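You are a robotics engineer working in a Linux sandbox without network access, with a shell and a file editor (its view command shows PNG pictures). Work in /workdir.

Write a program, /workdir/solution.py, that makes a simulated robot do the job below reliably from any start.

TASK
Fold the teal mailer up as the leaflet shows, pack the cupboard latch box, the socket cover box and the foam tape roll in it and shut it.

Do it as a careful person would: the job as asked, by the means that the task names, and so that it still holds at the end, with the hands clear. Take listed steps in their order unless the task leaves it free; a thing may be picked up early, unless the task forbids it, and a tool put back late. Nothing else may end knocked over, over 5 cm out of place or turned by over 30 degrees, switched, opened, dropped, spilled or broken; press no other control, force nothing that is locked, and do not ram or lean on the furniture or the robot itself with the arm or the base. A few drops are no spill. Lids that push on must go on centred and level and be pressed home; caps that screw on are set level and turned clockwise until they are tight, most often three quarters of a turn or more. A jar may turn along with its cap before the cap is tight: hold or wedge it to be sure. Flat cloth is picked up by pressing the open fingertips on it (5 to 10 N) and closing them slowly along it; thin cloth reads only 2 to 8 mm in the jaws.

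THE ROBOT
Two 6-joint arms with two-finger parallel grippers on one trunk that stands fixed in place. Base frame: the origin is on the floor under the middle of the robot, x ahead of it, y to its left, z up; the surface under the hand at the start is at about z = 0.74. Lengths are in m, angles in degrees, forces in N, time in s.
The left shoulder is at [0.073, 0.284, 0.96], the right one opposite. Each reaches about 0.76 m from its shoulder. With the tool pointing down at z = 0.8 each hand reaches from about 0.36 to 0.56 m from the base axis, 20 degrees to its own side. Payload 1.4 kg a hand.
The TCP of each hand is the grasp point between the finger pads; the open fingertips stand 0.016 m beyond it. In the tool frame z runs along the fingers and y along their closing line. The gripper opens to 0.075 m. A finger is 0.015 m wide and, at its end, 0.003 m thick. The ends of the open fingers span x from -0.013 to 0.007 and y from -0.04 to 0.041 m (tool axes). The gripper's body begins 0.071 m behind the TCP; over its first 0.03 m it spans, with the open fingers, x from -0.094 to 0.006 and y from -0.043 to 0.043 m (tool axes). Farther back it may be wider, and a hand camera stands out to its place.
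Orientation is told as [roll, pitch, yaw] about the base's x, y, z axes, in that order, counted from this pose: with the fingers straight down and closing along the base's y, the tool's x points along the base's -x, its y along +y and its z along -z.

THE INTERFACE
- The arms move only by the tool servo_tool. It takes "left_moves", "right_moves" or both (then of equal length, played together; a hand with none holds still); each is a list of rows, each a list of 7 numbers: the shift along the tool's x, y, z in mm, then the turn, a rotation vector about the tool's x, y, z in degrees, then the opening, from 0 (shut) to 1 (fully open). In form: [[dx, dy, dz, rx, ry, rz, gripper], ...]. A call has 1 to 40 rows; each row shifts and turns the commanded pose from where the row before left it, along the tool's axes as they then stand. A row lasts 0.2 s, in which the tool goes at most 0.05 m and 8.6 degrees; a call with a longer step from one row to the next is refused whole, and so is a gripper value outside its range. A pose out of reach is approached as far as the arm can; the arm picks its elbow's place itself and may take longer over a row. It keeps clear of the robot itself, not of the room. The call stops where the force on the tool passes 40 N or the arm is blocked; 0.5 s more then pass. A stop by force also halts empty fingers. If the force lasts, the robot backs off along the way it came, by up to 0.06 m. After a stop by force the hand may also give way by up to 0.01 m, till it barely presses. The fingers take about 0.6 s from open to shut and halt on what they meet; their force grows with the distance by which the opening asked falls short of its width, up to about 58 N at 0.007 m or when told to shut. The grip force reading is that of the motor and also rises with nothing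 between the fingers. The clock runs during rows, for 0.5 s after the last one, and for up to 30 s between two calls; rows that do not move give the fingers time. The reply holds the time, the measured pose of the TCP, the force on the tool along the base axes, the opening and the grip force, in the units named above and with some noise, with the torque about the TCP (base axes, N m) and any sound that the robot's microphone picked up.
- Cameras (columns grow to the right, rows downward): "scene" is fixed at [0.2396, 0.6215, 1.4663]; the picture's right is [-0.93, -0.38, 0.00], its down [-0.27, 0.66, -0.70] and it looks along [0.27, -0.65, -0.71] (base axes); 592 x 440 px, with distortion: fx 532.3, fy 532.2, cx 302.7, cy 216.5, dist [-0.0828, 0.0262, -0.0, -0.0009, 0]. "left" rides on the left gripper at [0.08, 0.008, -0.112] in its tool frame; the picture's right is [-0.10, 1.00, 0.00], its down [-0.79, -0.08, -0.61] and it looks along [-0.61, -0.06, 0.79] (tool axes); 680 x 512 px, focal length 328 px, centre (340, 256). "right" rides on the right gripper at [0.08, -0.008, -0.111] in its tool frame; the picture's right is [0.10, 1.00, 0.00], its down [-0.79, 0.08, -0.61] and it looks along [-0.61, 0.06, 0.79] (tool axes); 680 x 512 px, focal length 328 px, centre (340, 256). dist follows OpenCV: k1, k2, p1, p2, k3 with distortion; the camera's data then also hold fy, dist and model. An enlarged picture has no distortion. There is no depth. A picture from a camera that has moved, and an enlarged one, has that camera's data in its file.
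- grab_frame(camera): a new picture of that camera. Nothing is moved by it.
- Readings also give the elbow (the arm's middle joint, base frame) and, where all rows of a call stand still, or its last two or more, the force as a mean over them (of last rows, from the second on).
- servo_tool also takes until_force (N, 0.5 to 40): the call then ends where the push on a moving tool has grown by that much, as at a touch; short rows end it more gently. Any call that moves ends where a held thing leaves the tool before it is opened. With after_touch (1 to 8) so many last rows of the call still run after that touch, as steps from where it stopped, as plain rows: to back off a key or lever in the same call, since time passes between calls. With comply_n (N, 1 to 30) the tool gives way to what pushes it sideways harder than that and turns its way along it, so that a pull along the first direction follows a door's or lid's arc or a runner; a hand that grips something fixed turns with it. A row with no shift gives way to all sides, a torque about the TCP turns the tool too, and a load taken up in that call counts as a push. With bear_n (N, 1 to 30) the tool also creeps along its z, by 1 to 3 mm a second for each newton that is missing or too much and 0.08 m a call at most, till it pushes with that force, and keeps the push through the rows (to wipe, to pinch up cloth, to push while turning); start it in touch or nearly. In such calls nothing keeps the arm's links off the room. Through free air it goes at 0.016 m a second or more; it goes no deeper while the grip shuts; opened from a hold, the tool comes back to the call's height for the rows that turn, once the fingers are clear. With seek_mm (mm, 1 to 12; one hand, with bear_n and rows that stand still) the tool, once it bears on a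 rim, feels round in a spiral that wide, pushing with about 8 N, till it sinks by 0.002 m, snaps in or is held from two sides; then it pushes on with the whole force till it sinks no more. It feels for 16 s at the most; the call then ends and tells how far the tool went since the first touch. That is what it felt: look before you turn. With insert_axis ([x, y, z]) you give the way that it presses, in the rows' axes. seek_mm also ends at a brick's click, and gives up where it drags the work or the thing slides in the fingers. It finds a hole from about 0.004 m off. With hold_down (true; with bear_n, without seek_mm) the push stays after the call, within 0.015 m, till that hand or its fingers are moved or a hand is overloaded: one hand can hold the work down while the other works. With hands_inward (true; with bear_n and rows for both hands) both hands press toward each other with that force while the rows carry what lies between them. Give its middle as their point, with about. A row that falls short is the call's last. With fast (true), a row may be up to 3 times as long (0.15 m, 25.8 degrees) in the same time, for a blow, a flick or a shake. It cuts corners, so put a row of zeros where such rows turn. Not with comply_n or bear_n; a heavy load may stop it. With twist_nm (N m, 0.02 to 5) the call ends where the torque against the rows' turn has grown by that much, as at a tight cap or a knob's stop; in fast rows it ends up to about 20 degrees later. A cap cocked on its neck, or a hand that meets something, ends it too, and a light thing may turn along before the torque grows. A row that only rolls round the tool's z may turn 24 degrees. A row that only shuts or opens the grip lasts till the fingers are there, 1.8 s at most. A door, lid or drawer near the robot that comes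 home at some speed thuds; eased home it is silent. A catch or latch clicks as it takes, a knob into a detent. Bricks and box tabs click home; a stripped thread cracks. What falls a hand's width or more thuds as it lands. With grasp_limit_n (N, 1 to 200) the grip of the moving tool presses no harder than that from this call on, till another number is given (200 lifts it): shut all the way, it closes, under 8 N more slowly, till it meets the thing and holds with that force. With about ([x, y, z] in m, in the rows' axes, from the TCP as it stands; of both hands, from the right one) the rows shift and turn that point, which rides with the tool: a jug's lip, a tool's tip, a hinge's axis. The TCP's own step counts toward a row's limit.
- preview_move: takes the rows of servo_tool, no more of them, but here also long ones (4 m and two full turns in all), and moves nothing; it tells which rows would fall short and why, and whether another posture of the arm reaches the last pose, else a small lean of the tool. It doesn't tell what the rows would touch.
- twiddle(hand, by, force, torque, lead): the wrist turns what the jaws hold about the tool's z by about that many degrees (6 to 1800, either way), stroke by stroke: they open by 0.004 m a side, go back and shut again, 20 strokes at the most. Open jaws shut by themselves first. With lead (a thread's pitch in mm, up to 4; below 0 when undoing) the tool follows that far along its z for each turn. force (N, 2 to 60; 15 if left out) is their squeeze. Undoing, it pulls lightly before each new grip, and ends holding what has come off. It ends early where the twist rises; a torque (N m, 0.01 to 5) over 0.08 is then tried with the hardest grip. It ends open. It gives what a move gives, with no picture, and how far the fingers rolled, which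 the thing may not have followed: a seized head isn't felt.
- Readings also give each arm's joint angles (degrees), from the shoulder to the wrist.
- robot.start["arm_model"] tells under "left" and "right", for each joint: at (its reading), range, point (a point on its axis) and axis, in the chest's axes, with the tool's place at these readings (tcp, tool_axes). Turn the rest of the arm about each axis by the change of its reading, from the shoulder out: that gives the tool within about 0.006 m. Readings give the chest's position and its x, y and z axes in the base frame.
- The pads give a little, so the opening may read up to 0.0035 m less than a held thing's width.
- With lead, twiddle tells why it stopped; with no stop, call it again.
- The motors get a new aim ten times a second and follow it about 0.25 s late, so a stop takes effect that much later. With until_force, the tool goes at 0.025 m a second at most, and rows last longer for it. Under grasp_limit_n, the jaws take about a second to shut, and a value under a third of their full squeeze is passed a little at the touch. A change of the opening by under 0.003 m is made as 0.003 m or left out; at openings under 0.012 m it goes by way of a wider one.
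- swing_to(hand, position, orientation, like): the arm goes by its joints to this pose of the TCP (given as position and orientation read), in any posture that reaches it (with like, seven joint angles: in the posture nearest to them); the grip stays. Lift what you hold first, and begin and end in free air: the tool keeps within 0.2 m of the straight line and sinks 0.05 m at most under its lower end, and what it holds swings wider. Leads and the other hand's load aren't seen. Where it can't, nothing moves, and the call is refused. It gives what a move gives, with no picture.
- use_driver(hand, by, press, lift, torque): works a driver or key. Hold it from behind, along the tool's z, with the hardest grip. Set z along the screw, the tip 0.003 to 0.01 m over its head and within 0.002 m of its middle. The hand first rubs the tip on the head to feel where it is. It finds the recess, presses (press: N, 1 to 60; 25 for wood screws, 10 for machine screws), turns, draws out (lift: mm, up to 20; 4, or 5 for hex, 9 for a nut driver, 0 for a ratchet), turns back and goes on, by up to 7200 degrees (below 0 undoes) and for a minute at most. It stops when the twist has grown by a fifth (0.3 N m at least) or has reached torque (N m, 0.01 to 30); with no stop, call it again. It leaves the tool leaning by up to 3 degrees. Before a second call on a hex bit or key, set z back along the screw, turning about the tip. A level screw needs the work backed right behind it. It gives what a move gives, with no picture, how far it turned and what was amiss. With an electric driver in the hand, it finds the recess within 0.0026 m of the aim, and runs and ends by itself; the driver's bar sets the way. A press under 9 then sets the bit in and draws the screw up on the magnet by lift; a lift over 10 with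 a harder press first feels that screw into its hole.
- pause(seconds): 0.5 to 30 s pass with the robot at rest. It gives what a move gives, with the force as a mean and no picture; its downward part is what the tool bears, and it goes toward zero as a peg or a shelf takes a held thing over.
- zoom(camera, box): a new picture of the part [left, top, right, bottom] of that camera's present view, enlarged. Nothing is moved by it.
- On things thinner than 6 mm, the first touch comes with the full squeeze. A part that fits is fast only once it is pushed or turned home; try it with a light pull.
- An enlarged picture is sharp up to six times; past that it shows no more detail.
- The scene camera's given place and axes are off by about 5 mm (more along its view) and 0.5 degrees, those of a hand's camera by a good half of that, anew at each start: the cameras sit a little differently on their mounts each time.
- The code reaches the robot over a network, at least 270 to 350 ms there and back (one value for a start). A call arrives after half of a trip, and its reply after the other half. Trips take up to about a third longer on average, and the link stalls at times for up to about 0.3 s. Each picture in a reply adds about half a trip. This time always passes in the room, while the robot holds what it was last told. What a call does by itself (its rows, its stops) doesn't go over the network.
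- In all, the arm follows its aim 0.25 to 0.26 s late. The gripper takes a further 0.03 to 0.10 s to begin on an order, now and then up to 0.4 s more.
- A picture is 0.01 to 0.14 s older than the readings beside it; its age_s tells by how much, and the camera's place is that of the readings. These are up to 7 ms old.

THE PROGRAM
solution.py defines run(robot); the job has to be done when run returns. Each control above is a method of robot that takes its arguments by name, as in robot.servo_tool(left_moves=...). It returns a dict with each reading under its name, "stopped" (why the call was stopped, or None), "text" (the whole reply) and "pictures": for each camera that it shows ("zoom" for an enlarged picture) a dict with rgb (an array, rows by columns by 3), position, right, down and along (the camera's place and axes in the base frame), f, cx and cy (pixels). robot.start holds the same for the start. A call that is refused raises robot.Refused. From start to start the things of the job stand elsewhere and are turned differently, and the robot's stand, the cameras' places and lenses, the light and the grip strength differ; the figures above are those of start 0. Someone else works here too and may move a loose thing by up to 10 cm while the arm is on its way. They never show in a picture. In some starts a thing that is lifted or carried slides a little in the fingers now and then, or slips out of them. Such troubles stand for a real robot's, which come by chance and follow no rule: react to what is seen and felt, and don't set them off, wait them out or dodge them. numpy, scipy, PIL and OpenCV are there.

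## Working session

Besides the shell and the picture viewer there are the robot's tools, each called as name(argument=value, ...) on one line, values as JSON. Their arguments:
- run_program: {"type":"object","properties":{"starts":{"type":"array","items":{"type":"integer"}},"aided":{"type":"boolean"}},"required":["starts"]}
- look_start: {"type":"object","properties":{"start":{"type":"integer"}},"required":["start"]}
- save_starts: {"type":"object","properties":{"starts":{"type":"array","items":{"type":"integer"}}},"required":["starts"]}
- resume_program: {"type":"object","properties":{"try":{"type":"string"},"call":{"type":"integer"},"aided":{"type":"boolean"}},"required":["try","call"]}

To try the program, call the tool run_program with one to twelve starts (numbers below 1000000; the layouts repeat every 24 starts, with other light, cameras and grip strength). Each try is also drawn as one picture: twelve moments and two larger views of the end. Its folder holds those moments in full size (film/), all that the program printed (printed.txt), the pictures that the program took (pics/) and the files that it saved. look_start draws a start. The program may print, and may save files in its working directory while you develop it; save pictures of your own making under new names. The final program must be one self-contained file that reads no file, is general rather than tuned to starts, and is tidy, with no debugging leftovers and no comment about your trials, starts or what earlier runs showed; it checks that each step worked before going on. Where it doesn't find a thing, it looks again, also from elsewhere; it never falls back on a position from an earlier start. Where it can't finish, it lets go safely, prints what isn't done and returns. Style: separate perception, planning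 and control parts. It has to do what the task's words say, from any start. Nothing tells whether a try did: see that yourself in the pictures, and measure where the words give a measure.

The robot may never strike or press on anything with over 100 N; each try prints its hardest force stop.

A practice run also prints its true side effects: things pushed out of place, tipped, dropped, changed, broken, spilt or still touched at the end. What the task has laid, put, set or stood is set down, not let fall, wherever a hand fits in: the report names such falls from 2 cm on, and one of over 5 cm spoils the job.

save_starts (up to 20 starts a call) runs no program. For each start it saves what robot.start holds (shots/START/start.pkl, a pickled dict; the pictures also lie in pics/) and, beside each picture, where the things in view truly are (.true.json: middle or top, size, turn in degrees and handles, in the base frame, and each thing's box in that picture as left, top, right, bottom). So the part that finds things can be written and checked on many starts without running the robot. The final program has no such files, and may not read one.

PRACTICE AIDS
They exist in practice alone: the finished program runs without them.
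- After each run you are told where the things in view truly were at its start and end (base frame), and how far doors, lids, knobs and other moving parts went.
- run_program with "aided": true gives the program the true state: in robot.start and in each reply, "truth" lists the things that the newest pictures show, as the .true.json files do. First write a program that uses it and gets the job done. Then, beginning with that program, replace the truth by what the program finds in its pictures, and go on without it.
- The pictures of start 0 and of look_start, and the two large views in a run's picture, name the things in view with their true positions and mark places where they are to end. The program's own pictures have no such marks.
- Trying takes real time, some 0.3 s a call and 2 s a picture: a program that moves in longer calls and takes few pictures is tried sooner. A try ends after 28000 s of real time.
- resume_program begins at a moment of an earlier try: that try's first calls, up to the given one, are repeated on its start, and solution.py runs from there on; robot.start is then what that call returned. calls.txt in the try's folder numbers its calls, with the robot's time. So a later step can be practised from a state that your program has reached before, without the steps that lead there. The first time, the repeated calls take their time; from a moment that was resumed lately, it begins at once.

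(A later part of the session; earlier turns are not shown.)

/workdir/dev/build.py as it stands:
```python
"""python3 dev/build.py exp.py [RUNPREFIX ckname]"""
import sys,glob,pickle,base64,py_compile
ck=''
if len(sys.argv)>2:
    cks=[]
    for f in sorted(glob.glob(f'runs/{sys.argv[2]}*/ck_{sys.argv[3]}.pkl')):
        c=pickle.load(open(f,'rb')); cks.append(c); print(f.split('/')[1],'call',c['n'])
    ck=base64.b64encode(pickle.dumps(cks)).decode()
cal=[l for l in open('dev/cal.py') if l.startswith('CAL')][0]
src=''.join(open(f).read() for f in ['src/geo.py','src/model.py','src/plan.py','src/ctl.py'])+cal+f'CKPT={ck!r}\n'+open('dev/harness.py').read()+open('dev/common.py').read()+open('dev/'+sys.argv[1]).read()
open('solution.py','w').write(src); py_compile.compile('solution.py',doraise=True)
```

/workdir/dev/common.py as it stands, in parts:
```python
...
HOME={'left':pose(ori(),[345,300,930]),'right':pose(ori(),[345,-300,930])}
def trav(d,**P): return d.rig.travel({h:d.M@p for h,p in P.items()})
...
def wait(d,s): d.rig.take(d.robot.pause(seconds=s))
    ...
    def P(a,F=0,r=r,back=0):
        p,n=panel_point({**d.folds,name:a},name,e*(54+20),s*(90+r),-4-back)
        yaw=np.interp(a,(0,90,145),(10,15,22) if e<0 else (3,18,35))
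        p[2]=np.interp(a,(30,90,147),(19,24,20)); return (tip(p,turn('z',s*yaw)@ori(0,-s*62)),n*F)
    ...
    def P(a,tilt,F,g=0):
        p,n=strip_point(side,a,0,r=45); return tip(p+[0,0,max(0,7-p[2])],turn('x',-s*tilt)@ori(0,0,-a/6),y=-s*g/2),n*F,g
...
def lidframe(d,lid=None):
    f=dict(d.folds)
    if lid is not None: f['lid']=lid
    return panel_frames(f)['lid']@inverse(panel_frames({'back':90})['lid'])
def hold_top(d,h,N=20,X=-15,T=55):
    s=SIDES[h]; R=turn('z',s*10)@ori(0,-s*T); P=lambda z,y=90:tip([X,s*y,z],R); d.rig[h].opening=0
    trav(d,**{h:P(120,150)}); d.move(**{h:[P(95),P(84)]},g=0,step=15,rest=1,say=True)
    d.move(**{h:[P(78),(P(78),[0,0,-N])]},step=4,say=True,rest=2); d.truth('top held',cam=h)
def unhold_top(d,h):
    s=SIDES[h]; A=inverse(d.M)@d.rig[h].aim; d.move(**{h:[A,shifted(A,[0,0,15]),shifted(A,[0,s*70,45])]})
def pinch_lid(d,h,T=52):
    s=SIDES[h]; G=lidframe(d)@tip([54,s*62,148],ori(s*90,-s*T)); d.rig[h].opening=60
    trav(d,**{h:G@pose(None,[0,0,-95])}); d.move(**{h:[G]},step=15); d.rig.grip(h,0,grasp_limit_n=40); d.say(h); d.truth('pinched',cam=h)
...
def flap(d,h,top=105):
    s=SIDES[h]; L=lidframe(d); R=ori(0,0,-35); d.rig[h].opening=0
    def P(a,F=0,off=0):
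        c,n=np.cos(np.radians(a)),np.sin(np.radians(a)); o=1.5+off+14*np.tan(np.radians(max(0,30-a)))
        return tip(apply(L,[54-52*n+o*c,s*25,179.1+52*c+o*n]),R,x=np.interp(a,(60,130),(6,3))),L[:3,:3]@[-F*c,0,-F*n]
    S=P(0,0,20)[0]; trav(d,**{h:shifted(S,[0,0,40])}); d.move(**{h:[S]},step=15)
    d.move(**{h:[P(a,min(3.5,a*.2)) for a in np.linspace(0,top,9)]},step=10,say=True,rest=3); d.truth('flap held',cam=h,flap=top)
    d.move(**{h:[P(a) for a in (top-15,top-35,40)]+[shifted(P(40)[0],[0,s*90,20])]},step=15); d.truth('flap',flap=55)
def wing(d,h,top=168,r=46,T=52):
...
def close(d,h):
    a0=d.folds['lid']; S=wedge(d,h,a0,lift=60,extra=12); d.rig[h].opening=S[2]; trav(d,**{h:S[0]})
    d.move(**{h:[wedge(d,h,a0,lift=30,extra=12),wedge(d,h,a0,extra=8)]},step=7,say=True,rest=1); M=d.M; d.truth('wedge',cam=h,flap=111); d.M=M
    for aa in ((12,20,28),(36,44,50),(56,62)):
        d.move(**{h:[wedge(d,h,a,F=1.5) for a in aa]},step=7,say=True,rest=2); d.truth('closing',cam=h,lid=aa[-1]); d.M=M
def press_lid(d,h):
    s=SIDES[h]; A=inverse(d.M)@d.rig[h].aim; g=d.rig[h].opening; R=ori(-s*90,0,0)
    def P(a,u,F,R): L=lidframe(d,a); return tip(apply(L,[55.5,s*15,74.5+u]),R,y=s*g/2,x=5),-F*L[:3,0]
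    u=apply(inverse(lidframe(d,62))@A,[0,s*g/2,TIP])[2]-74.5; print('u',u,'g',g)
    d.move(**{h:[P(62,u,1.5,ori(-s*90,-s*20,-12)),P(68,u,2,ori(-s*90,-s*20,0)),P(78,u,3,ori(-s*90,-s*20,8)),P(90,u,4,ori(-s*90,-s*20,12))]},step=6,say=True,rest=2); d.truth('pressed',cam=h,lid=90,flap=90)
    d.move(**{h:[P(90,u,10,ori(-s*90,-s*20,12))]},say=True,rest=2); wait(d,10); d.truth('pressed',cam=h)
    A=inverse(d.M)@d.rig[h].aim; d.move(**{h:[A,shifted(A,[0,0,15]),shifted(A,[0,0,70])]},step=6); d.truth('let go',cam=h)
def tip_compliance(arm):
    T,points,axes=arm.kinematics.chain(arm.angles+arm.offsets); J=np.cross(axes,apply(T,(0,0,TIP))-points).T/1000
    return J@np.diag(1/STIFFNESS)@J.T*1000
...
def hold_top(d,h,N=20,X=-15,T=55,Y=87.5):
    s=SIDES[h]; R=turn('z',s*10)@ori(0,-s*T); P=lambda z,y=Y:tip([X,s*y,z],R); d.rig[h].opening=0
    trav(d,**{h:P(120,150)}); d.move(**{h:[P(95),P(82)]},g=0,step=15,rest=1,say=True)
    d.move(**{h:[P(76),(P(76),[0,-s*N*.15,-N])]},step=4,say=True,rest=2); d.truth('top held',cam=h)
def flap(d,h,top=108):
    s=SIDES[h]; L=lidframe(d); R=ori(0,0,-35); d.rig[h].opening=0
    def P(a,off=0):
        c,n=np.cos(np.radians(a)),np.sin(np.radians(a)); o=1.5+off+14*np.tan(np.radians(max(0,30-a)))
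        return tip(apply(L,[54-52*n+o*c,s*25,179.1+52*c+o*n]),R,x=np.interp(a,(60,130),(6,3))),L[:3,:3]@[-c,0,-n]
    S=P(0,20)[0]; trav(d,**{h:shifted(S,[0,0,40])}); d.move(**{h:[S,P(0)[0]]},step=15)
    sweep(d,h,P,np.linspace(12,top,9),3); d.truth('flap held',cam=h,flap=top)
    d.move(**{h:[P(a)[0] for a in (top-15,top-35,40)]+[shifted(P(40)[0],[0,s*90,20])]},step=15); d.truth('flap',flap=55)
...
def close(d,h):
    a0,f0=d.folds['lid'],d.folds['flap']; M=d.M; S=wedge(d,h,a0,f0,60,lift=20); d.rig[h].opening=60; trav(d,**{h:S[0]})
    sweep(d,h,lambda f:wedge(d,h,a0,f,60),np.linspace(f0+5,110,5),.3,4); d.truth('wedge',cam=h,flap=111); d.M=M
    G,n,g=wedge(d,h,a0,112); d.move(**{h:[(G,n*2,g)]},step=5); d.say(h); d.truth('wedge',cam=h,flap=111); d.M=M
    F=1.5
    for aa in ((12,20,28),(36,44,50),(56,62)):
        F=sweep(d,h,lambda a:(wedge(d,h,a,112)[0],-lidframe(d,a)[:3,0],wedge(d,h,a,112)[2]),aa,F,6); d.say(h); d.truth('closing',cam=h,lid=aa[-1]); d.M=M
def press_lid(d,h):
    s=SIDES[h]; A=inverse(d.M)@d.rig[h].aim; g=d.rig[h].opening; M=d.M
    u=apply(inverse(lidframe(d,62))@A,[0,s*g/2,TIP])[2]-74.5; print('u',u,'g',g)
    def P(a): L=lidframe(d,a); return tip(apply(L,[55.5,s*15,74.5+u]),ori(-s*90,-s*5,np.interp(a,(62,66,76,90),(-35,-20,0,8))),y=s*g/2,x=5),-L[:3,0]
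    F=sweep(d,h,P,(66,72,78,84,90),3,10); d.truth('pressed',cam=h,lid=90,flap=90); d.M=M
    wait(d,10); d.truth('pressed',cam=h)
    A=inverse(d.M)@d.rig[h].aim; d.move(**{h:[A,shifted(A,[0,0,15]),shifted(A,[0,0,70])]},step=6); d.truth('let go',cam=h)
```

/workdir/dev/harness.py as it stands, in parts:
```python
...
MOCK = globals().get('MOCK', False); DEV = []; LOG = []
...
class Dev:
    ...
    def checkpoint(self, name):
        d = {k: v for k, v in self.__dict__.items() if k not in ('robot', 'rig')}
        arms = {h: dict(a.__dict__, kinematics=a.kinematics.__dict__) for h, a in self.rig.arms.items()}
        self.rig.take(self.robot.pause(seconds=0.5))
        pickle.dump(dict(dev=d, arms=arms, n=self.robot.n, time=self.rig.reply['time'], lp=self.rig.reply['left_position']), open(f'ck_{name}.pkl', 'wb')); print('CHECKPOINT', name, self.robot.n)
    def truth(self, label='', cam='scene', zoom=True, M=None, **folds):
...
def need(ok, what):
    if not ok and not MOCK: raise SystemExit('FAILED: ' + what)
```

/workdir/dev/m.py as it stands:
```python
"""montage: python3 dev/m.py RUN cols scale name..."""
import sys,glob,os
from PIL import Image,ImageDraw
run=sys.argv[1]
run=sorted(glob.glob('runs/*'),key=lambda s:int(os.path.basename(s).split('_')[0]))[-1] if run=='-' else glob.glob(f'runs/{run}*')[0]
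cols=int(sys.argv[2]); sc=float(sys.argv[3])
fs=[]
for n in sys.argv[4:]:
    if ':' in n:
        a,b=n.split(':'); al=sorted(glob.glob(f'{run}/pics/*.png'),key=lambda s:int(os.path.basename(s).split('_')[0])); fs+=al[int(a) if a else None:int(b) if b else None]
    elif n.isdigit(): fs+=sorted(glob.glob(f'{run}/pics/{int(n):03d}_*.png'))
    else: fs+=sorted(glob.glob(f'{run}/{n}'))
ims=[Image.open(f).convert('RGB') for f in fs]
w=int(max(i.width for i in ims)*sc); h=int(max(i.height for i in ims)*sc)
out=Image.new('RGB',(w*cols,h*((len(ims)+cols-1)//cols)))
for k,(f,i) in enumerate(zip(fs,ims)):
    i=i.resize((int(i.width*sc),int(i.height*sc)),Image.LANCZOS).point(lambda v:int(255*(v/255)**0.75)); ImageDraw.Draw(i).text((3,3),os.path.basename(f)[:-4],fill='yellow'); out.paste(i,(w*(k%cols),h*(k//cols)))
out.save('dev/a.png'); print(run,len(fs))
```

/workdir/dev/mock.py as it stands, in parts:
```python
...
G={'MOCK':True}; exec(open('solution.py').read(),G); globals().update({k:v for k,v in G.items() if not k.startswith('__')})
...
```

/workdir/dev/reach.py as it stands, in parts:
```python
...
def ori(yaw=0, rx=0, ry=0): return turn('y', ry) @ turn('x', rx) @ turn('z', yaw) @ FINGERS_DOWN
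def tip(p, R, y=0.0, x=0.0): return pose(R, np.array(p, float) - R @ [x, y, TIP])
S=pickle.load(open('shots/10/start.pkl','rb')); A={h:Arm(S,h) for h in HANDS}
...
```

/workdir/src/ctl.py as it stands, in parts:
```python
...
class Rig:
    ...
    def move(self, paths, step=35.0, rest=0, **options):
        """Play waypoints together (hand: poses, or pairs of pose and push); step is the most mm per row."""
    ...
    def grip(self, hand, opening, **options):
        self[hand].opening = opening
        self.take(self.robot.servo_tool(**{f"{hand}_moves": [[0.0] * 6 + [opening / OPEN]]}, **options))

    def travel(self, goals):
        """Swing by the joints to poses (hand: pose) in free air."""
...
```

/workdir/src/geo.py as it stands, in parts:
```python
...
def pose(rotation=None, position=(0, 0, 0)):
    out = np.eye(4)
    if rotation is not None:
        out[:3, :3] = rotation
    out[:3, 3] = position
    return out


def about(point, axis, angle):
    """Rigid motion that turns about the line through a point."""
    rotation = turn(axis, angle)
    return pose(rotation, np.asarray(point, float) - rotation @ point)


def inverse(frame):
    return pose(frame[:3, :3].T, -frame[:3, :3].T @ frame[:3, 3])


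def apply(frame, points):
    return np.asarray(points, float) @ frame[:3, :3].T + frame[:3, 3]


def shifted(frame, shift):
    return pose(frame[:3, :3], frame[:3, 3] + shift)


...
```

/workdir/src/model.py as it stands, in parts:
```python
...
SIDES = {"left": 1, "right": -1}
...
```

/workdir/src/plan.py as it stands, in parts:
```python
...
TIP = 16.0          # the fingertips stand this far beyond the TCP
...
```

View /workdir/dev/a.png

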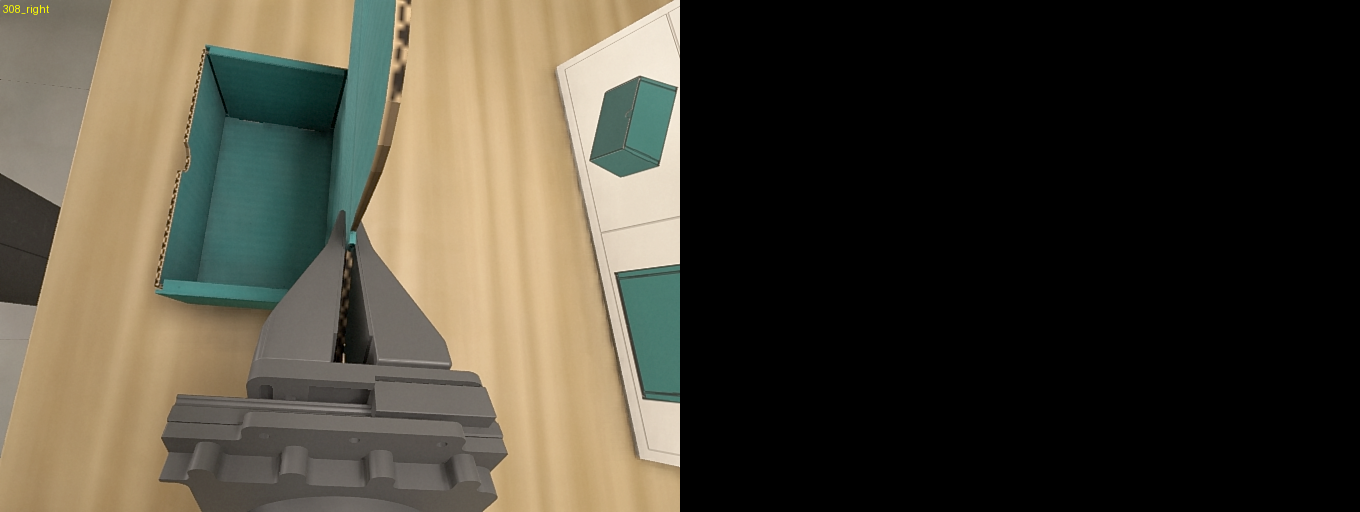

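```bash
cd /workdir; cat >> dev/common.py <<'E'
def sweep(d,h,P,angles,F,Fmax=8,gain=.8,slack=5,say=True,**k):
    """P(a) -> (pose, unit push[, opening]); the push adapts to the lag"""
    arm=d.rig[h]
    for a in angles:
        for again in range(3):
            G,n,*g=P(a); d.move(**{h:[(G,F*n,*g)]},step=8,**k); N=d.M[:3,:3]@n
            lag=(apply(arm.aim,(0,0,TIP))-apply(arm.tool,(0,0,TIP)))@N
            if MOCK: break
            if say: print(f'      a={a:.0f} F={F:.1f} lag={lag:.1f}',(inverse(d.M)[:3,:3]@(apply(arm.tool,(0,0,TIP))-apply(arm.aim,(0,0,TIP)))).round())
            full=F>=Fmax; F=np.clip(F+gain*lag/(N@tip_compliance(arm)@N),0,Fmax)
            if lag<slack or full: break
    return F
def pinch_flap(d,h,T=55):
    s=SIDES[h]; G=lidframe(d)@about([54,0,179.1],'y',-d.folds['flap'])@tip([54,s*58,179.1+42],ori(s*90,-s*T)); d.rig[h].opening=40
    trav(d,**{h:G@pose(None,[0,0,-60])}); d.move(**{h:[G]},step=15); d.rig.grip(h,0,grasp_limit_n=40); d.move(**{h:[(G,[0,0,-6])]},say=True); d.truth('pinched',cam=h)
def unpinch(d,h,g=60,back=95):
    A=inverse(d.M)@d.rig[h].aim; d.move(**{h:[A]}); d.rig.grip(h,g,grasp_limit_n=200); d.move(**{h:[A@pose(None,[0,0,-back])]},step=20)
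E
sed -i 's/sweep(d,h,P,np.linspace(12,top,9),3)/sweep(d,h,P,np.linspace(15,top,10),3.5,9)/' dev/common.py
cat > dev/e1.py <<'E'
def run(robot):
    d=Dev(robot); rig=d.rig
    pinch_lid(d,'right'); flap(d,'left'); need(d.folds['flap']>45,'flap'); wing(d,'left'); d.checkpoint('lwing')
    pinch_flap(d,'left'); unpinch(d,'right'); wing(d,'right'); unpinch(d,'left',40,60); d.truth('wings'); d.checkpoint('rwing'); need(d.folds['right wing']>88,'wing')
    hold_top(d,'left'); d.checkpoint('held'); close(d,'right'); d.checkpoint('tucked'); press_lid(d,'right'); unhold_top(d,'left'); rig.travel(HOME); wait(d,10); d.truth('end')
E
python3 dev/build.py e1.py 049 tray2 && python3 dev/mock.py 049 tray2 2>&1 | grep '??\|snap\|rror\|^u' | head -22
```

```text
049_start10 call 248
  snap pinched {'l': {}, 'r': {'lid': 0, 'flap': 9, 'RW': 0}}
  snap flap held {'l': {'flap': 0}, 'r': {'lid': 0, 'flap': 5, 'RW': 0}}
  snap flap {'l': {}, 'r': {'lid': 0, 'flap': 8, 'RW': 0}}
  snap wing {'l': {'LW': 0}, 'r': {'lid': 0, 'flap': 8, 'RW': 0}}
  snap wing {'l': {'LW': 0}, 'r': {'lid': 0, 'flap': 8, 'RW': 0}}
  snap wing {'l': {'lid': 1, 'LW': 0}, 'r': {'lid': 0, 'flap': 8, 'RW': 0}}
  snap wing free {'l': {}, 'r': {'lid': 0, 'flap': 8, 'RW': 0}}
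  snap pinched {'l': {'flap': 0}, 'r': {'lid': 0, 'flap': 8, 'RW': 0}}
  snap wing {'l': {'flap': 0}, 'r': {'RW': 0}}
  snap wing {'l': {'flap': 0}, 'r': {'RW': 0}}
   ?? t=665 {'rJ6': 4}
  snap wing {'l': {'flap': 0}, 'r': {'lid': 0, 'RW': 0}}
   ?? t=668 {'rJ6': 6}
  snap wing free {'l': {'flap': 0}, 'r': {}}
  snap wings {'l': {}, 'r': {}}
  snap top held {'l': {'LFE': 6, 'LO': 0, 'LT': 0, 'LI': 0}, 'r': {}}
  snap wedge {'l': {'LFE': 6, 'LO': 0, 'LT': 0, 'LI': 0}, 'r': {'flap': 0}}
  snap wedge {'l': {'LFE': 6, 'LO': 0, 'LT': 0, 'LI': 0}, 'r': {'lid': 0, 'flap': 0}}
  snap closing {'l': {'LFE': 6, 'LO': 0, 'LT': 0, 'LI': 0, 'LW': 9}, 'r': {'lid': 0, 'flap': 0}}
  snap closing {'l': {'LFE': 6, 'LO': 0, 'LT': 0, 'LI': 0, 'LW': 5}, 'r': {'lid': 0, 'flap': 0}}
  snap closing {'l': {'LFE': 6, 'LO': 0, 'LT': 0, 'LI': 0, 'LW': 4}, 'r': {'front': 9, 'lid': 0, 'flap': 0}}
u 67.72929498692517 g 49.57945726179182
```

resume_program(try="049_start10", call=248, aided=true)

```text
start 10: the program ran to its end; ended at 799 s after 101 calls; force stops 0; side effects: none; picture: runs/051_start10/film.png
truly, at the start (base frame, m): teal mailer middle [0.379, -0.05, 0.741], turned -86.0 degrees; cupboard latch box middle [0.507, 0.376, 0.749], turned -176.0 degrees; teal mailer inside top [0.382, -0.049, 0.743], turned -86.0 degrees; socket cover box middle [0.301, -0.363, 0.748], turned 26.0 degrees; foam tape roll middle [0.462, -0.394, 0.748], turned 134.0 degrees; teal mailer left front ear middle [0.281, 0.057, 0.741], turned to -0.0 degrees (shut 90.0, open 0.0); teal mailer right inner wall middle [0.394, -0.258, 0.741], turned to 0.0 degrees (shut 90.0, open 0.0); teal mailer right wall top middle [0.391, -0.219, 0.741], turned to 0.0 degrees (shut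 90.0, open 0.0); teal mailer front wall middle [0.289, -0.056, 0.741], turned to -0.0 degrees (shut 90.0, open 0.0); teal mailer right outer wall middle [0.388, -0.179, 0.741], turned to -0.0 degrees (shut 90.0, open 0.0); teal mailer left outer wall middle [0.369, 0.08, 0.741], turned to -0.0 degrees (shut 90.0, open 0.0); teal mailer right front ear middle [0.298, -0.17, 0.741], turned to -0.0 degrees (shut 90.0, open 0.0); teal mailer left wall top middle [0.366, 0.12, 0.741], turned to 0.0 degrees (shut 90.0, open 0.0); teal mailer left inner wall middle [0.363, 0.159, 0.741], turned to 0.0 degrees (shut 90.0, open 0.0); teal mailer right back ear middle [0.476, -0.157, 0.741], turned to 0.0 degrees (shut 90.0, open 0.0); teal mailer left back ear middle [0.459, 0.071, 0.741], turned to 0.0 degrees (shut 90.0, open 0.0)
truly, at the end (base frame, m): teal mailer middle [0.41, -0.009, 0.741], turned -91.0 degrees; cupboard latch box middle [0.507, 0.376, 0.749], turned -176.0 degrees; socket cover box middle [0.301, -0.363, 0.748], turned 26.0 degrees; foam tape roll middle [0.462, -0.395, 0.748], turned 133.0 degrees; teal mailer right wall top middle [0.408, -0.099, 0.815], turned to 82.8 degrees (shut 90.0, open 0.0); teal mailer right lid wing middle [0.403, -0.086, 0.823], turned to 99.2 degrees (shut 90.0, open 0.0); teal mailer left wall top middle [0.412, 0.082, 0.814], turned to 91.2 degrees (shut 90.0, open 0.0); teal mailer right outer wall middle [0.408, -0.102, 0.778], turned to 89.7 degrees (shut 90.0, open 0.0); teal mailer left lid wing middle [0.407, 0.069, 0.823], turned to 98.7 degrees (shut 90.0, open 0.0); teal mailer right inner wall middle [0.408, -0.095, 0.779], turned to 96.6 degrees (shut 90.0, open 0.0); teal mailer left front ear middle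 [0.383, 0.082, 0.776], turned to 90.0 degrees (shut 90.0, open 0.0); teal mailer right back ear middle [0.437, -0.099, 0.776], turned to 89.5 degrees (shut 90.0, open 0.0); teal mailer left outer wall middle [0.412, 0.085, 0.778], turned to 89.7 degrees (shut 90.0, open 0.0); teal mailer left inner wall middle [0.412, 0.078, 0.778], turned to 88.3 degrees (shut 90.0, open 0.0); teal mailer tuck flap middle [0.346, -0.007, 0.864], turned to 54.4 degrees (shut 90.0, open 0.0); teal mailer lid middle [0.42, -0.009, 0.845], turned to 53.6 degrees (shut 90.0, open 0.0)
truly, parts that move: teal mailer left front ear turns from 90 (shut) to 0 (open) degrees: -0 at the start, -0 to 90.1 on the way, 90 at the end; teal mailer right inner wall turns from 90 (shut) to 0 (open) degrees: 0 at the start, 0 to 96.6 on the way, 96.6 at the end; teal mailer right wall top turns from 90 (shut) to 0 (open) degrees: 0 at the start, 0 to 83 on the way, 82.8 at the end; teal mailer front wall turns from 90 (shut) to 0 (open) degrees: -0 at the start, -0 to 90.8 on the way, 90.7 at the end; teal mailer right outer wall turns from 90 (shut) to 0 (open) degrees: -0 at the start, -0 to 89.7 on the way, 89.7 at the end; teal mailer left outer wall turns from 90 (shut) to 0 (open) degrees: -0 at the start, -0 to 90.3 on the way, 89.7 at the end; teal mailer right front ear turns from 90 (shut) to 0 (open) degrees: -0 at the start, -0 to 89.5 on the way, 89.5 at the end; teal mailer left wall top turns from 90 (shut) to 0 (open) degrees: 0 at the start, 0 to 92 on the way, 91.2 at the end
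 -0.2  3.7] ang 0.7 F [ 2.8  1.3 -0.6] w 0.0
    t=716.9 l aim [-15.  88.  76.] d [-0.7  1.3 -6.3] ang 1.3 F [-1.6  0.9 18.9] w 0.0
  [top held] [408.  -8.] -2.9  back=90 front=89 LBE=90 LFE=90 LI=90 LO=90 LT=90 LW=99 lid=6 RBE=90 RT=83 RW=99
CHECKPOINT held 310
      a=61 F=0.3 lag=-0.7 [-4.  0.  1.]
      a=73 F=0.2 lag=2.4 [-2.  0.  3.]
      a=86 F=0.6 lag=3.5 [-2.  0.  3.]
      a=98 F=1.3 lag=2.6 [-2. -2.  2.]
      a=110 F=2.0 lag=8.3 [-4. -2.  8.]
      a=110 F=4.0 lag=3.9 [-2. -2.  3.]
  [wedge] [408.  -8.] -2.9  back=90 flap=102 front=90 LFE=90 LO=90 LT=91 LW=99 lid=10 RBE=90 RI=96 RT=83 RW=99
    t=739.5 r aim [ 24. -10. 162.] d [-2.7 -0.3  1.5] ang 0.6 F [6.1 4.2 2.4] w 44.7
  [wedge] [408.  -8.] -2.9  back=90 flap=108 front=90 LFE=90 LO=90 LT=91 LW=99 lid=11 RBE=90 RI=96 RT=83 RW=99
      a=12 F=1.5 lag=-10.9 [-12.   0.   2.]
      a=20 F=0.4 lag=-2.2 [-5. -0.  7.]
      a=28 F=0.1 lag=2.1 [-2.  0.  9.]
    t=743.8 r aim [ -4. -10. 140.] d [-2.2  0.2  8.9] ang 0.4 F [4.2 4.  3.9] w 44.7
  [closing] [408.  -8.] -2.9  back=91 flap=104 front=90 LFE=90 LO=90 LT=91 LW=99 lid=25 RI=96 RO=90 RT=83 RW=99
      a=36 F=0.4 lag=7.1 [ 0.  0. 12.]
      a=36 F=1.1 lag=3.9 [-2.  0. 10.]
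      a=44 F=1.6 lag=3.3 [-4. -0.  9.]
      a=50 F=1.9 lag=-1.5 [-7. -1.  4.]
    t=749.4 r aim [-22. -10. 109.] d [-7.  -0.6  3.8] ang 1.2 F [2.2 3.4 2.4] w 48.3
  [closing] [408.  -8.] -2.9  flap=101 front=90 LFE=90 LO=90 LT=91 LW=99 lid=51 RFE=90 RI=96 RO=90 RT=83 RW=99
      a=56 F=1.8 lag=-3.9 [-9. -1.  1.]
      a=62 F=1.3 lag=-1.8 [-9. -0.  3.]
    t=753.0 r aim [-25. -10.  91.] d [-9.2 -0.5  2.7] ang 1.7 F [0.2 5.3 2.2] w 50.5
  [closing] [410.  -8.] -1.5  flap=93 front=91 LFE=90 LO=90 LT=91 LW=99 lid=65 RFE=90 RI=97 RO=90 RT=83 RW=99
CHECKPOINT tucked 334
u 65.57019712206102 g 50.5463812279304
      a=66 F=3.0 lag=-4.9 [-11.  -0.  -1.]
      a=72 F=2.3 lag=0.4 [-7.  0.  3.]
      a=78 F=2.4 lag=2.1 [-7.  0.  4.]
      a=84 F=2.9 lag=0.3 [-7. -0.  1.]
      a=90 F=3.0 lag=5.1 [-7. -0.  5.]
      a=90 F=4.5 lag=4.5 [-6. -0.  4.]
  [pressed] [410.  -8.] -1.6  back=91 flap=56 front=91 LFE=90 LO=90 LT=92 LW=99 lid=86 RI=97 RO=90 RT=83 RW=99
  [pressed] [410.  -9.] -1.6  back=91 flap=54 front=91 LFE=90 LO=90 LT=92 LW=99 lid=86 RI=97 RO=90 RT=83 RW=99
  [let go] [410.  -9.] -1.6  back=91 flap=54 front=91 LFE=90 LO=90 LT=92 LW=99 lid=54 RI=97 RO=90 RT=83 RW=99
  [end] [410.  -9.] -1.1  back=91 flap=54 front=91 LFE=90 LO=90 LT=91 LW=99 lid=54 RBE=90 RI=97 RO=90 RT=83 RW=99
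```

```bash
cd /workdir; head -36 runs/051_start10/printed.txt; python3 dev/m.py 051 4 0.66 -8:
```

```text
    t=603.3 r aim [ 51. -62. 148.] d [-1.5 -0.2  3.5] ang 0.5 F [0.8 0.2 0.9] w 2.2
  [pinched] [406.  -9.] -2.5  back=89 front=88 LBE=90 LT=80 lid=6 RBE=90 RI=96 RO=90 RT=83
      a=15 F=3.5 lag=-5.8 [-5.  2. -5.]
      a=25 F=2.9 lag=0.4 [ 1.  3. -2.]
      a=36 F=2.9 lag=1.5 [ 2.  2. -0.]
      a=46 F=3.1 lag=5.0 [5. 2. 3.]
      a=46 F=3.6 lag=4.3 [4. 2. 2.]
      a=56 F=4.0 lag=6.8 [9. 2. 3.]
      a=56 F=4.7 lag=3.5 [6. 2. 1.]
      a=67 F=5.1 lag=1.4 [ 6.  2. -1.]
      a=77 F=5.3 lag=-2.4 [ 1.  3. -3.]
      a=87 F=4.9 lag=-1.8 [ 2.  4. -2.]
      a=98 F=4.6 lag=-0.4 [3. 4. 0.]
      a=108 F=4.5 lag=-0.7 [4. 4. 1.]
  [flap held] [404.  -8.] -0.7  back=90 flap=109 front=89 LI=100 LT=80 lid=7 RBE=90 RI=96 RO=90 RT=83 RW=1
  [flap] [405.  -7.] -1.8  back=90 flap=58 front=89 LT=80 lid=6 RBE=90 RI=96 RO=90 RT=83 RW=1
    t=639.1 l aim [ 69. 125. 128.] d [-2.   1.1 -3.5] ang 0.8 F [ 3.5  3.  -0.3] w 75.0
  [wing] [402.  -8.] -0.7  flap=57 LBE=90 LO=90 LT=80 LW=23 lid=5 RBE=90 RI=96 RO=90 RT=83 RW=1
    t=642.0 l aim [ 46.  98. 126.] d [-2.  -2.1 -1.7] ang 1.1 F [ 1.9  2.1 -0.2] w 75.0
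  [wing] [402.  -8.] -1.1  flap=57 LBE=90 LFE=90 LI=100 LO=90 LT=80 LW=76 lid=5 RBE=90 RT=83 RW=1
    t=646.4 l aim [ 45.  40. 126.] d [-1.4  4.8 -1.1] ang 0.5 F [-2.8  0.9 -0.3] w 13.0
  [wing] [404.  -8.] -2.2  back=90 flap=57 LBE=90 LI=99 LO=90 LT=80 LW=166 lid=5 RBE=90 RT=83
    t=654.8 l aim [ 45.  40. 126.] d [-1.3  4.4 -1.1] ang 0.4 F [-2.8  1.3 -1.1] w 13.0
  [wing free] [404.  -8.] -2.2  back=90 flap=57 LT=80 LW=99 lid=5 RBE=90 RFE=90 RI=96 RO=90 RT=83
CHECKPOINT lwing 281
    t=669.6 l aim [ 10.  58. 199.] d [-0.7  2.5 -3. ] ang 0.4 F [-2.8 -0.2  8.2] w 2.2
  [pinched] [405.  -8.] -2.2  back=90 flap=58 LI=99 LT=80 LW=99 lid=5 RBE=90 RI=96 RO=90 RT=83
    t=680.6 r aim [  69. -125.  128.] d [-3.2  1.2  0.3] ang 0.8 F [ 3.8 -1.7 -0.6] w 74.7
  [wing] [404.  -9.] -2.9  flap=58 LI=99 LO=90 LT=80 LW=99 lid=6 RBE=90 RI=96 RO=90 RT=83 RW=32
    t=683.7 r aim [ 47. -98. 126.] d [-4.3  4.2  0.2] ang 1.1 F [ 2.3 -2.1 -0.4] w 75.0
  [wing] [404.  -9.] -2.9  back=90 flap=58 LI=99 LT=80 LW=99 lid=6 RBE=90 RI=96 RO=90 RT=83 RW=82
     ~ 688.1 heard: click, click
    t=688.1 r aim [ 46. -40. 126.] d [-2.9 -3.8  0.2] ang 0.8 F [-3.4 -1.9  1. ] w 13.0
  [wing] [404.  -8.] -2.9 tilt 1 back=90 flap=57 front=89 LT=80 LW=99 lid=6 RBE=90 RI=96 RO=90 RT=83 RW=167
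    t=696.5 r aim [ 46. -40. 126.] d [-2.7 -3.5  0.3] ang 0.7 F [-1.6 -1.5  0.2] w 13.0
  [wing free] [405.  -8.] -2.9 tilt 1 flap=57 LI=99 LO=90 LT=80 LW=99 lid=6 RBE=90 RI=96 RO=90 RT=83 RW=100
runs/051_start10 8
```

View /workdir/dev/a.png

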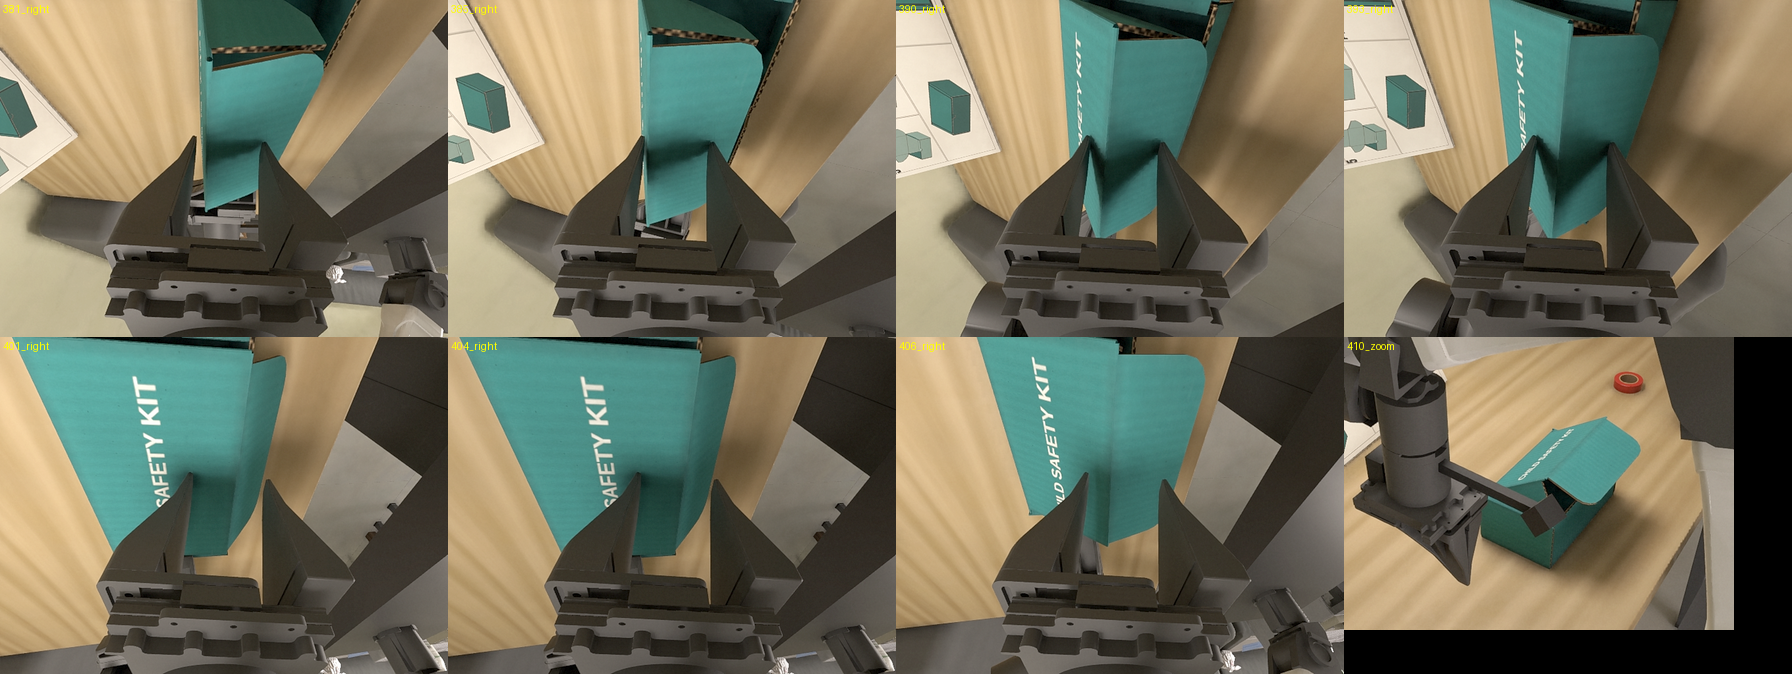

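```bash
cd /workdir; cat >> dev/common.py <<'E'
def wedge(d,h,a,f,g=None,r=47,lift=0,more=0):
    s=SIDES[h]; p=np.interp(a,(5,35,60),(3,8,26)); R=ori(-s*90,-s*np.interp(a,(5,40),(22,5)),-p); L=lidframe(d,a)
    c,n=np.cos(np.radians(f)),np.sin(np.radians(f)); A=apply(L,[54-r*n+1.5*c,-s*25,179.1+r*c+1.5*n])
    across=R[:,1]*s; normal=L[:3,0]; g=g or (apply(L,[55.5,0,179.1])-A)@normal/(across@normal)+more
    return tip(A+[0,0,lift],R,y=-s*(g/2+np.interp(f+a-p,(80,110),(3,0))),x=5),L[:3,:3]@[-c,0,-n],g
def close(d,h,FA=5.5):
    a0,f0=d.folds['lid'],d.folds['flap']; M=d.M; S=wedge(d,h,a0,f0,60,lift=20); d.rig[h].opening=60; trav(d,**{h:S[0]})
    d.move(**{h:[(G,n*F,g) for f,F in zip(np.linspace(f0,114,6),np.linspace(0,FA,6)) for G,n,g in [wedge(d,h,a0,f,55)]]},step=6,rest=2,say=True); d.truth('wedge',cam=h,flap=111); d.M=M
    for aa in ((12,20,28),(34,40),(45,50),(54,),(58,),(62,)):
        d.move(**{h:[(G,n*FA-lidframe(d,a)[:3,0]*np.interp(a,(10,30),(.5,1.5)),g) for a in aa for G,n,g in [wedge(d,h,a,114,more=2)]]},step=6,rest=1,say=True); d.truth('closing',cam=h,lid=aa[-1]); d.M=M
def press_lid(d,h):
    s=SIDES[h]; A=inverse(d.M)@d.rig[h].aim; g=d.rig[h].opening; M=d.M
    u=apply(inverse(lidframe(d,62))@A,[0,s*g/2,TIP])[2]-74.5; print('u',u,'g',g)
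    def P(a): L=lidframe(d,a); return tip(apply(L,[55.5,-s*25,74.5+u]),ori(-s*90,-s*5,np.interp(a,(62,66,76,90),(-26,-15,0,8))),y=s*65/2,x=5),-L[:3,0],65
    F=sweep(d,h,P,(64,68,73,78,84,90),3,12,slack=3); d.truth('pressed',cam=h,lid=90,flap=90); d.M=M
    wait(d,10); d.truth('pressed',cam=h)
    A=inverse(d.M)@d.rig[h].aim; d.move(**{h:[A,shifted(A,[0,0,15]),shifted(A,[0,0,70])]},step=6); d.truth('let go',cam=h)
E
cat > dev/e1.py <<'E'
def run(robot):
    d=Dev(robot); rig=d.rig
    close(d,'right'); d.checkpoint('tucked'); press_lid(d,'right'); unhold_top(d,'left'); rig.travel(HOME); wait(d,20); d.truth('end')
E
python3 dev/build.py e1.py 051 held && python3 dev/mock.py 051 held 2>&1 | grep '??\|snap\|rror\|^u' | head -22
```

```text
051_start10 call 310
  snap wedge {'l': {'LFE': 6, 'LO': 0, 'LT': 0, 'LI': 1}, 'r': {'lid': 10, 'flap': 0}}
  snap closing {'l': {'LFE': 6, 'LO': 0, 'LT': 0, 'LI': 1, 'LW': 11}, 'r': {'lid': 2, 'flap': 0}}
  snap closing {'l': {'LFE': 6, 'LO': 0, 'LT': 0, 'LI': 1, 'LW': 9}, 'r': {'lid': 2, 'flap': 0}}
  snap closing {'l': {'LFE': 6, 'LO': 0, 'LT': 0, 'LI': 1, 'LW': 8}, 'r': {'lid': 2, 'flap': 0}}
  snap closing {'l': {'LFE': 6, 'LO': 0, 'LT': 0, 'LI': 1, 'LW': 7}, 'r': {'lid': 2, 'flap': 0}}
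  snap closing {'l': {'LFE': 6, 'LO': 0, 'LT': 0, 'LI': 1, 'LW': 7}, 'r': {'front': 12, 'lid': 2, 'flap': 0}}
  snap closing {'l': {'LFE': 6, 'LO': 0, 'LT': 0, 'LI': 1, 'LW': 6}, 'r': {'front': 6, 'lid': 2, 'flap': 0}}
u 53.42554751943331 g 57.61040226157388
   ?? t=745 {'hands': 22}
   ?? t=746 {'hands': 21}
   ?? t=747 {'hands': 21}
   ?? t=749 {'arms': 170, 'hands': 23}
   ?? t=750 {'arms': 168, 'hands': 21}
  snap pressed {'l': {'lid': 3, 'LFE': 6, 'LO': 0, 'LT': 0, 'LI': 1, 'LW': 3}, 'r': {'lid': 0}}
  snap pressed {'l': {'lid': 3, 'LFE': 6, 'LO': 0, 'LT': 0, 'LI': 1, 'LW': 3}, 'r': {'lid': 0}}
    m=Mock(st,ck); G['SNAP']=m.snap; os.chdir('/tmp'); G['run'](m); os.chdir('/workdir')
RuntimeError: IK short right 13 [ 45.  60.  32.  88.  81. -41.] at [380.  22. 907.]
```

```bash
cd /workdir; sed -i 's/-s\*25,179.1/-s*10,179.1/; s/\[55.5,-s\*25,74.5+u\]/[55.5,-s*10,74.5+u]/; s/(-26,-15,0,8)/(-26,-15,-2,4)/' dev/common.py
python3 dev/build.py e1.py 051 held && python3 dev/mock.py 051 held 2>&1 | grep '??\|rror\|^u' | head -22
```

```text
051_start10 call 310
u 53.42554751943324 g 57.61040226157388
```

resume_program(try="051_start10", call=310, aided=true)

```text
start 10: the program ran to its end; ended at 806 s after 34 calls; force stops 0; side effects: none; picture: runs/052_start10/film.png
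truly, at the start (base frame, m): teal mailer middle [0.379, -0.05, 0.741], turned -86.0 degrees; cupboard latch box middle [0.507, 0.376, 0.749], turned -176.0 degrees; teal mailer inside top [0.382, -0.049, 0.743], turned -86.0 degrees; socket cover box middle [0.301, -0.363, 0.748], turned 26.0 degrees; foam tape roll middle [0.462, -0.394, 0.748], turned 134.0 degrees; teal mailer left front ear middle [0.281, 0.057, 0.741], turned to -0.0 degrees (shut 90.0, open 0.0); teal mailer right inner wall middle [0.394, -0.258, 0.741], turned to 0.0 degrees (shut 90.0, open 0.0); teal mailer right wall top middle [0.391, -0.219, 0.741], turned to 0.0 degrees (shut 90.0, open 0.0); teal mailer front wall middle [0.289, -0.056, 0.741], turned to -0.0 degrees (shut 90.0, open 0.0); teal mailer right outer wall middle [0.388, -0.179, 0.741], turned to -0.0 degrees (shut 90.0, open 0.0); teal mailer left outer wall middle [0.369, 0.08, 0.741], turned to -0.0 degrees (shut 90.0, open 0.0); teal mailer right front ear middle [0.298, -0.17, 0.741], turned to -0.0 degrees (shut 90.0, open 0.0); teal mailer left wall top middle [0.366, 0.12, 0.741], turned to 0.0 degrees (shut 90.0, open 0.0); teal mailer left inner wall middle [0.363, 0.159, 0.741], turned to 0.0 degrees (shut 90.0, open 0.0); teal mailer right back ear middle [0.476, -0.157, 0.741], turned to 0.0 degrees (shut 90.0, open 0.0); teal mailer left back ear middle [0.459, 0.071, 0.741], turned to 0.0 degrees (shut 90.0, open 0.0)
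truly, at the end (base frame, m): teal mailer middle [0.408, -0.009, 0.741], turned -93.0 degrees; cupboard latch box middle [0.507, 0.376, 0.749], turned -176.0 degrees; teal mailer inside top [0.412, -0.009, 0.743], turned -93.0 degrees; socket cover box middle [0.301, -0.363, 0.748], turned 26.0 degrees; foam tape roll middle [0.462, -0.395, 0.748], turned 133.0 degrees; teal mailer right wall top middle [0.404, -0.099, 0.815], turned to 82.8 degrees (shut 90.0, open 0.0); teal mailer right front ear middle [0.374, -0.097, 0.777], turned to 89.5 degrees (shut 90.0, open 0.0); teal mailer left wall top middle [0.412, 0.081, 0.814], turned to 91.4 degrees (shut 90.0, open 0.0); teal mailer right outer wall middle [0.404, -0.102, 0.778], turned to 89.7 degrees (shut 90.0, open 0.0); teal mailer right inner wall middle [0.404, -0.095, 0.779], turned to 96.6 degrees (shut 90.0, open 0.0); teal mailer right lid wing middle [0.405, -0.086, 0.788], turned to 99.3 degrees (shut 90.0, open 0.0); teal mailer left front ear middle [0.382, 0.083, 0.777], turned to 90.0 degrees (shut 90.0, open 0.0); teal mailer left outer wall middle [0.412, 0.085, 0.778], turned to 89.7 degrees (shut 90.0, open 0.0); teal mailer left inner wall middle [0.412, 0.078, 0.778], turned to 88.0 degrees (shut 90.0, open 0.0); teal mailer left lid wing middle [0.412, 0.069, 0.788], turned to 98.7 degrees (shut 90.0, open 0.0); teal mailer lid middle [0.408, -0.009, 0.815], turned to 88.8 degrees (shut 90.0, open 0.0)
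truly, parts that move: teal mailer left front ear turns from 90 (shut) to 0 (open) degrees: -0 at the start, -0 to 90.1 on the way, 90 at the end; teal mailer right inner wall turns from 90 (shut) to 0 (open) degrees: 0 at the start, 0 to 96.6 on the way, 96.6 at the end; teal mailer right wall top turns from 90 (shut) to 0 (open) degrees: 0 at the start, 0 to 83 on the way, 82.8 at the end; teal mailer front wall turns from 90 (shut) to 0 (open) degrees: -0 at the start, -0 to 89.5 on the way, 89.3 at the end; teal mailer right outer wall turns from 90 (shut) to 0 (open) degrees: -0 at the start, -0 to 89.7 on the way, 89.7 at the end; teal mailer left outer wall turns from 90 (shut) to 0 (open) degrees: -0 at the start, -0 to 90.3 on the way, 89.7 at the end; teal mailer right front ear turns from 90 (shut) to 0 (open) degrees: -0 at the start, -0 to 89.5 on the way, 89.5 at the end; teal mailer left wall top turns from 90 (shut) to 0 (open) degrees: 0 at the start, 0 to 92.2 on the way, 91.4 at the end
    t=734.0 r aim [ 30.  15. 160.] d [-0.4 -3.7 -1.3] ang 1.0 F [-2.1  0.3  3.7] w 54.0
  [wedge] [408.  -8.] -2.9  back=90 flap=114 front=89 LFE=90 LI=89 LO=90 LT=91 LW=99 lid=11 RI=96 RT=83 RW=99
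    t=737.4 r aim [ -0.  15. 135.] d [ 7.7 -2.4  8.5] ang 1.9 F [-0.8 -1.5  3.9] w 50.5
  [closing] [408.  -8.] -2.9  back=90 flap=114 front=90 LFE=90 LI=89 LO=90 LT=91 LW=99 lid=25 RI=96 RT=83 RW=99
    t=739.8 r aim [ -9.  15. 119.] d [ 5.7 -2.9  8.2] ang 1.2 F [-1.3  0.4  4.4] w 53.5
  [closing] [408.  -8.] -2.9  back=90 flap=114 front=90 LFE=90 LI=89 LO=90 LT=91 LW=99 lid=35 RI=96 RT=83 RW=99
    t=742.2 r aim [-15.  15. 107.] d [ 2.3 -3.   2.7] ang 1.1 F [-0.5  0.5  3.5] w 53.5
  [closing] [408.  -8.] -2.9  back=90 flap=114 front=90 LFE=90 LI=89 LO=90 LT=91 LW=99 lid=48 RI=96 RT=83 RW=99
    t=744.2 r aim [-16.  15. 101.] d [ 1.8 -3.   2.7] ang 0.7 F [-1.7  0.7  2.7] w 53.5
  [closing] [408.  -8.] -2.9  back=90 flap=114 front=90 LFE=90 LI=89 LO=90 LT=91 LW=99 lid=52 RI=96 RT=83 RW=99
    t=746.0 r aim [-17.  15.  96.] d [ 2.9 -2.8  2.5] ang 0.9 F [1.2 8.2 0.6] w 56.8
  [closing] [408.  -8.] -2.9  back=90 flap=114 front=90 LFE=90 LI=89 LO=90 LT=91 LW=99 lid=56 RI=96 RT=83 RW=99
    t=747.8 r aim [-17.  15.  90.] d [ 2.2 -3.   4.1] ang 0.7 F [-2.7 -0.7  2.8] w 56.8
  [closing] [408.  -8.] -2.9  back=90 flap=114 front=90 LFE=90 LI=89 LO=90 LT=91 LW=99 lid=58 RI=96 RT=83 RW=99
CHECKPOINT tucked 327
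u 53.548490360383084 g 57.54031682728625
      a=64 F=3.0 lag=4.2 [-1. -1.  5.]
      a=64 F=3.6 lag=4.0 [-1. -1.  5.]
      a=64 F=4.1 lag=3.5 [-1. -0.  4.]
      a=68 F=4.5 lag=-0.2 [-3. -2.  1.]
      a=73 F=4.5 lag=-0.3 [-4. -2.  1.]
      a=78 F=4.4 lag=-1.5 [-4. -3. -1.]
      a=84 F=4.1 lag=-0.3 [-3. -2.  0.]
      a=90 F=4.0 lag=-0.3 [-3. -3. -0.]
  [pressed] [408.  -8.] -2.9  back=91 flap=92 front=89 LFE=90 LI=88 LO=90 LT=92 LW=99 lid=88 RI=97 RT=83 RW=99
  [pressed] [408.  -9.] -2.9  back=91 flap=91 front=89 LFE=90 LI=88 LO=90 LT=92 LW=99 lid=89 RI=97 RT=83 RW=99
  [let go] [408.  -9.] -2.9  back=91 flap=91 front=89 LFE=90 LI=88 LO=90 LT=92 LW=99 lid=89 RI=97 RT=83 RW=99
  [end] [408.  -9.] -2.9  flap=91 LFE=90 LI=88 LO=90 LT=91 LW=99 lid=89 RBE=90 RI=97 RO=90 RT=83 RW=99
```

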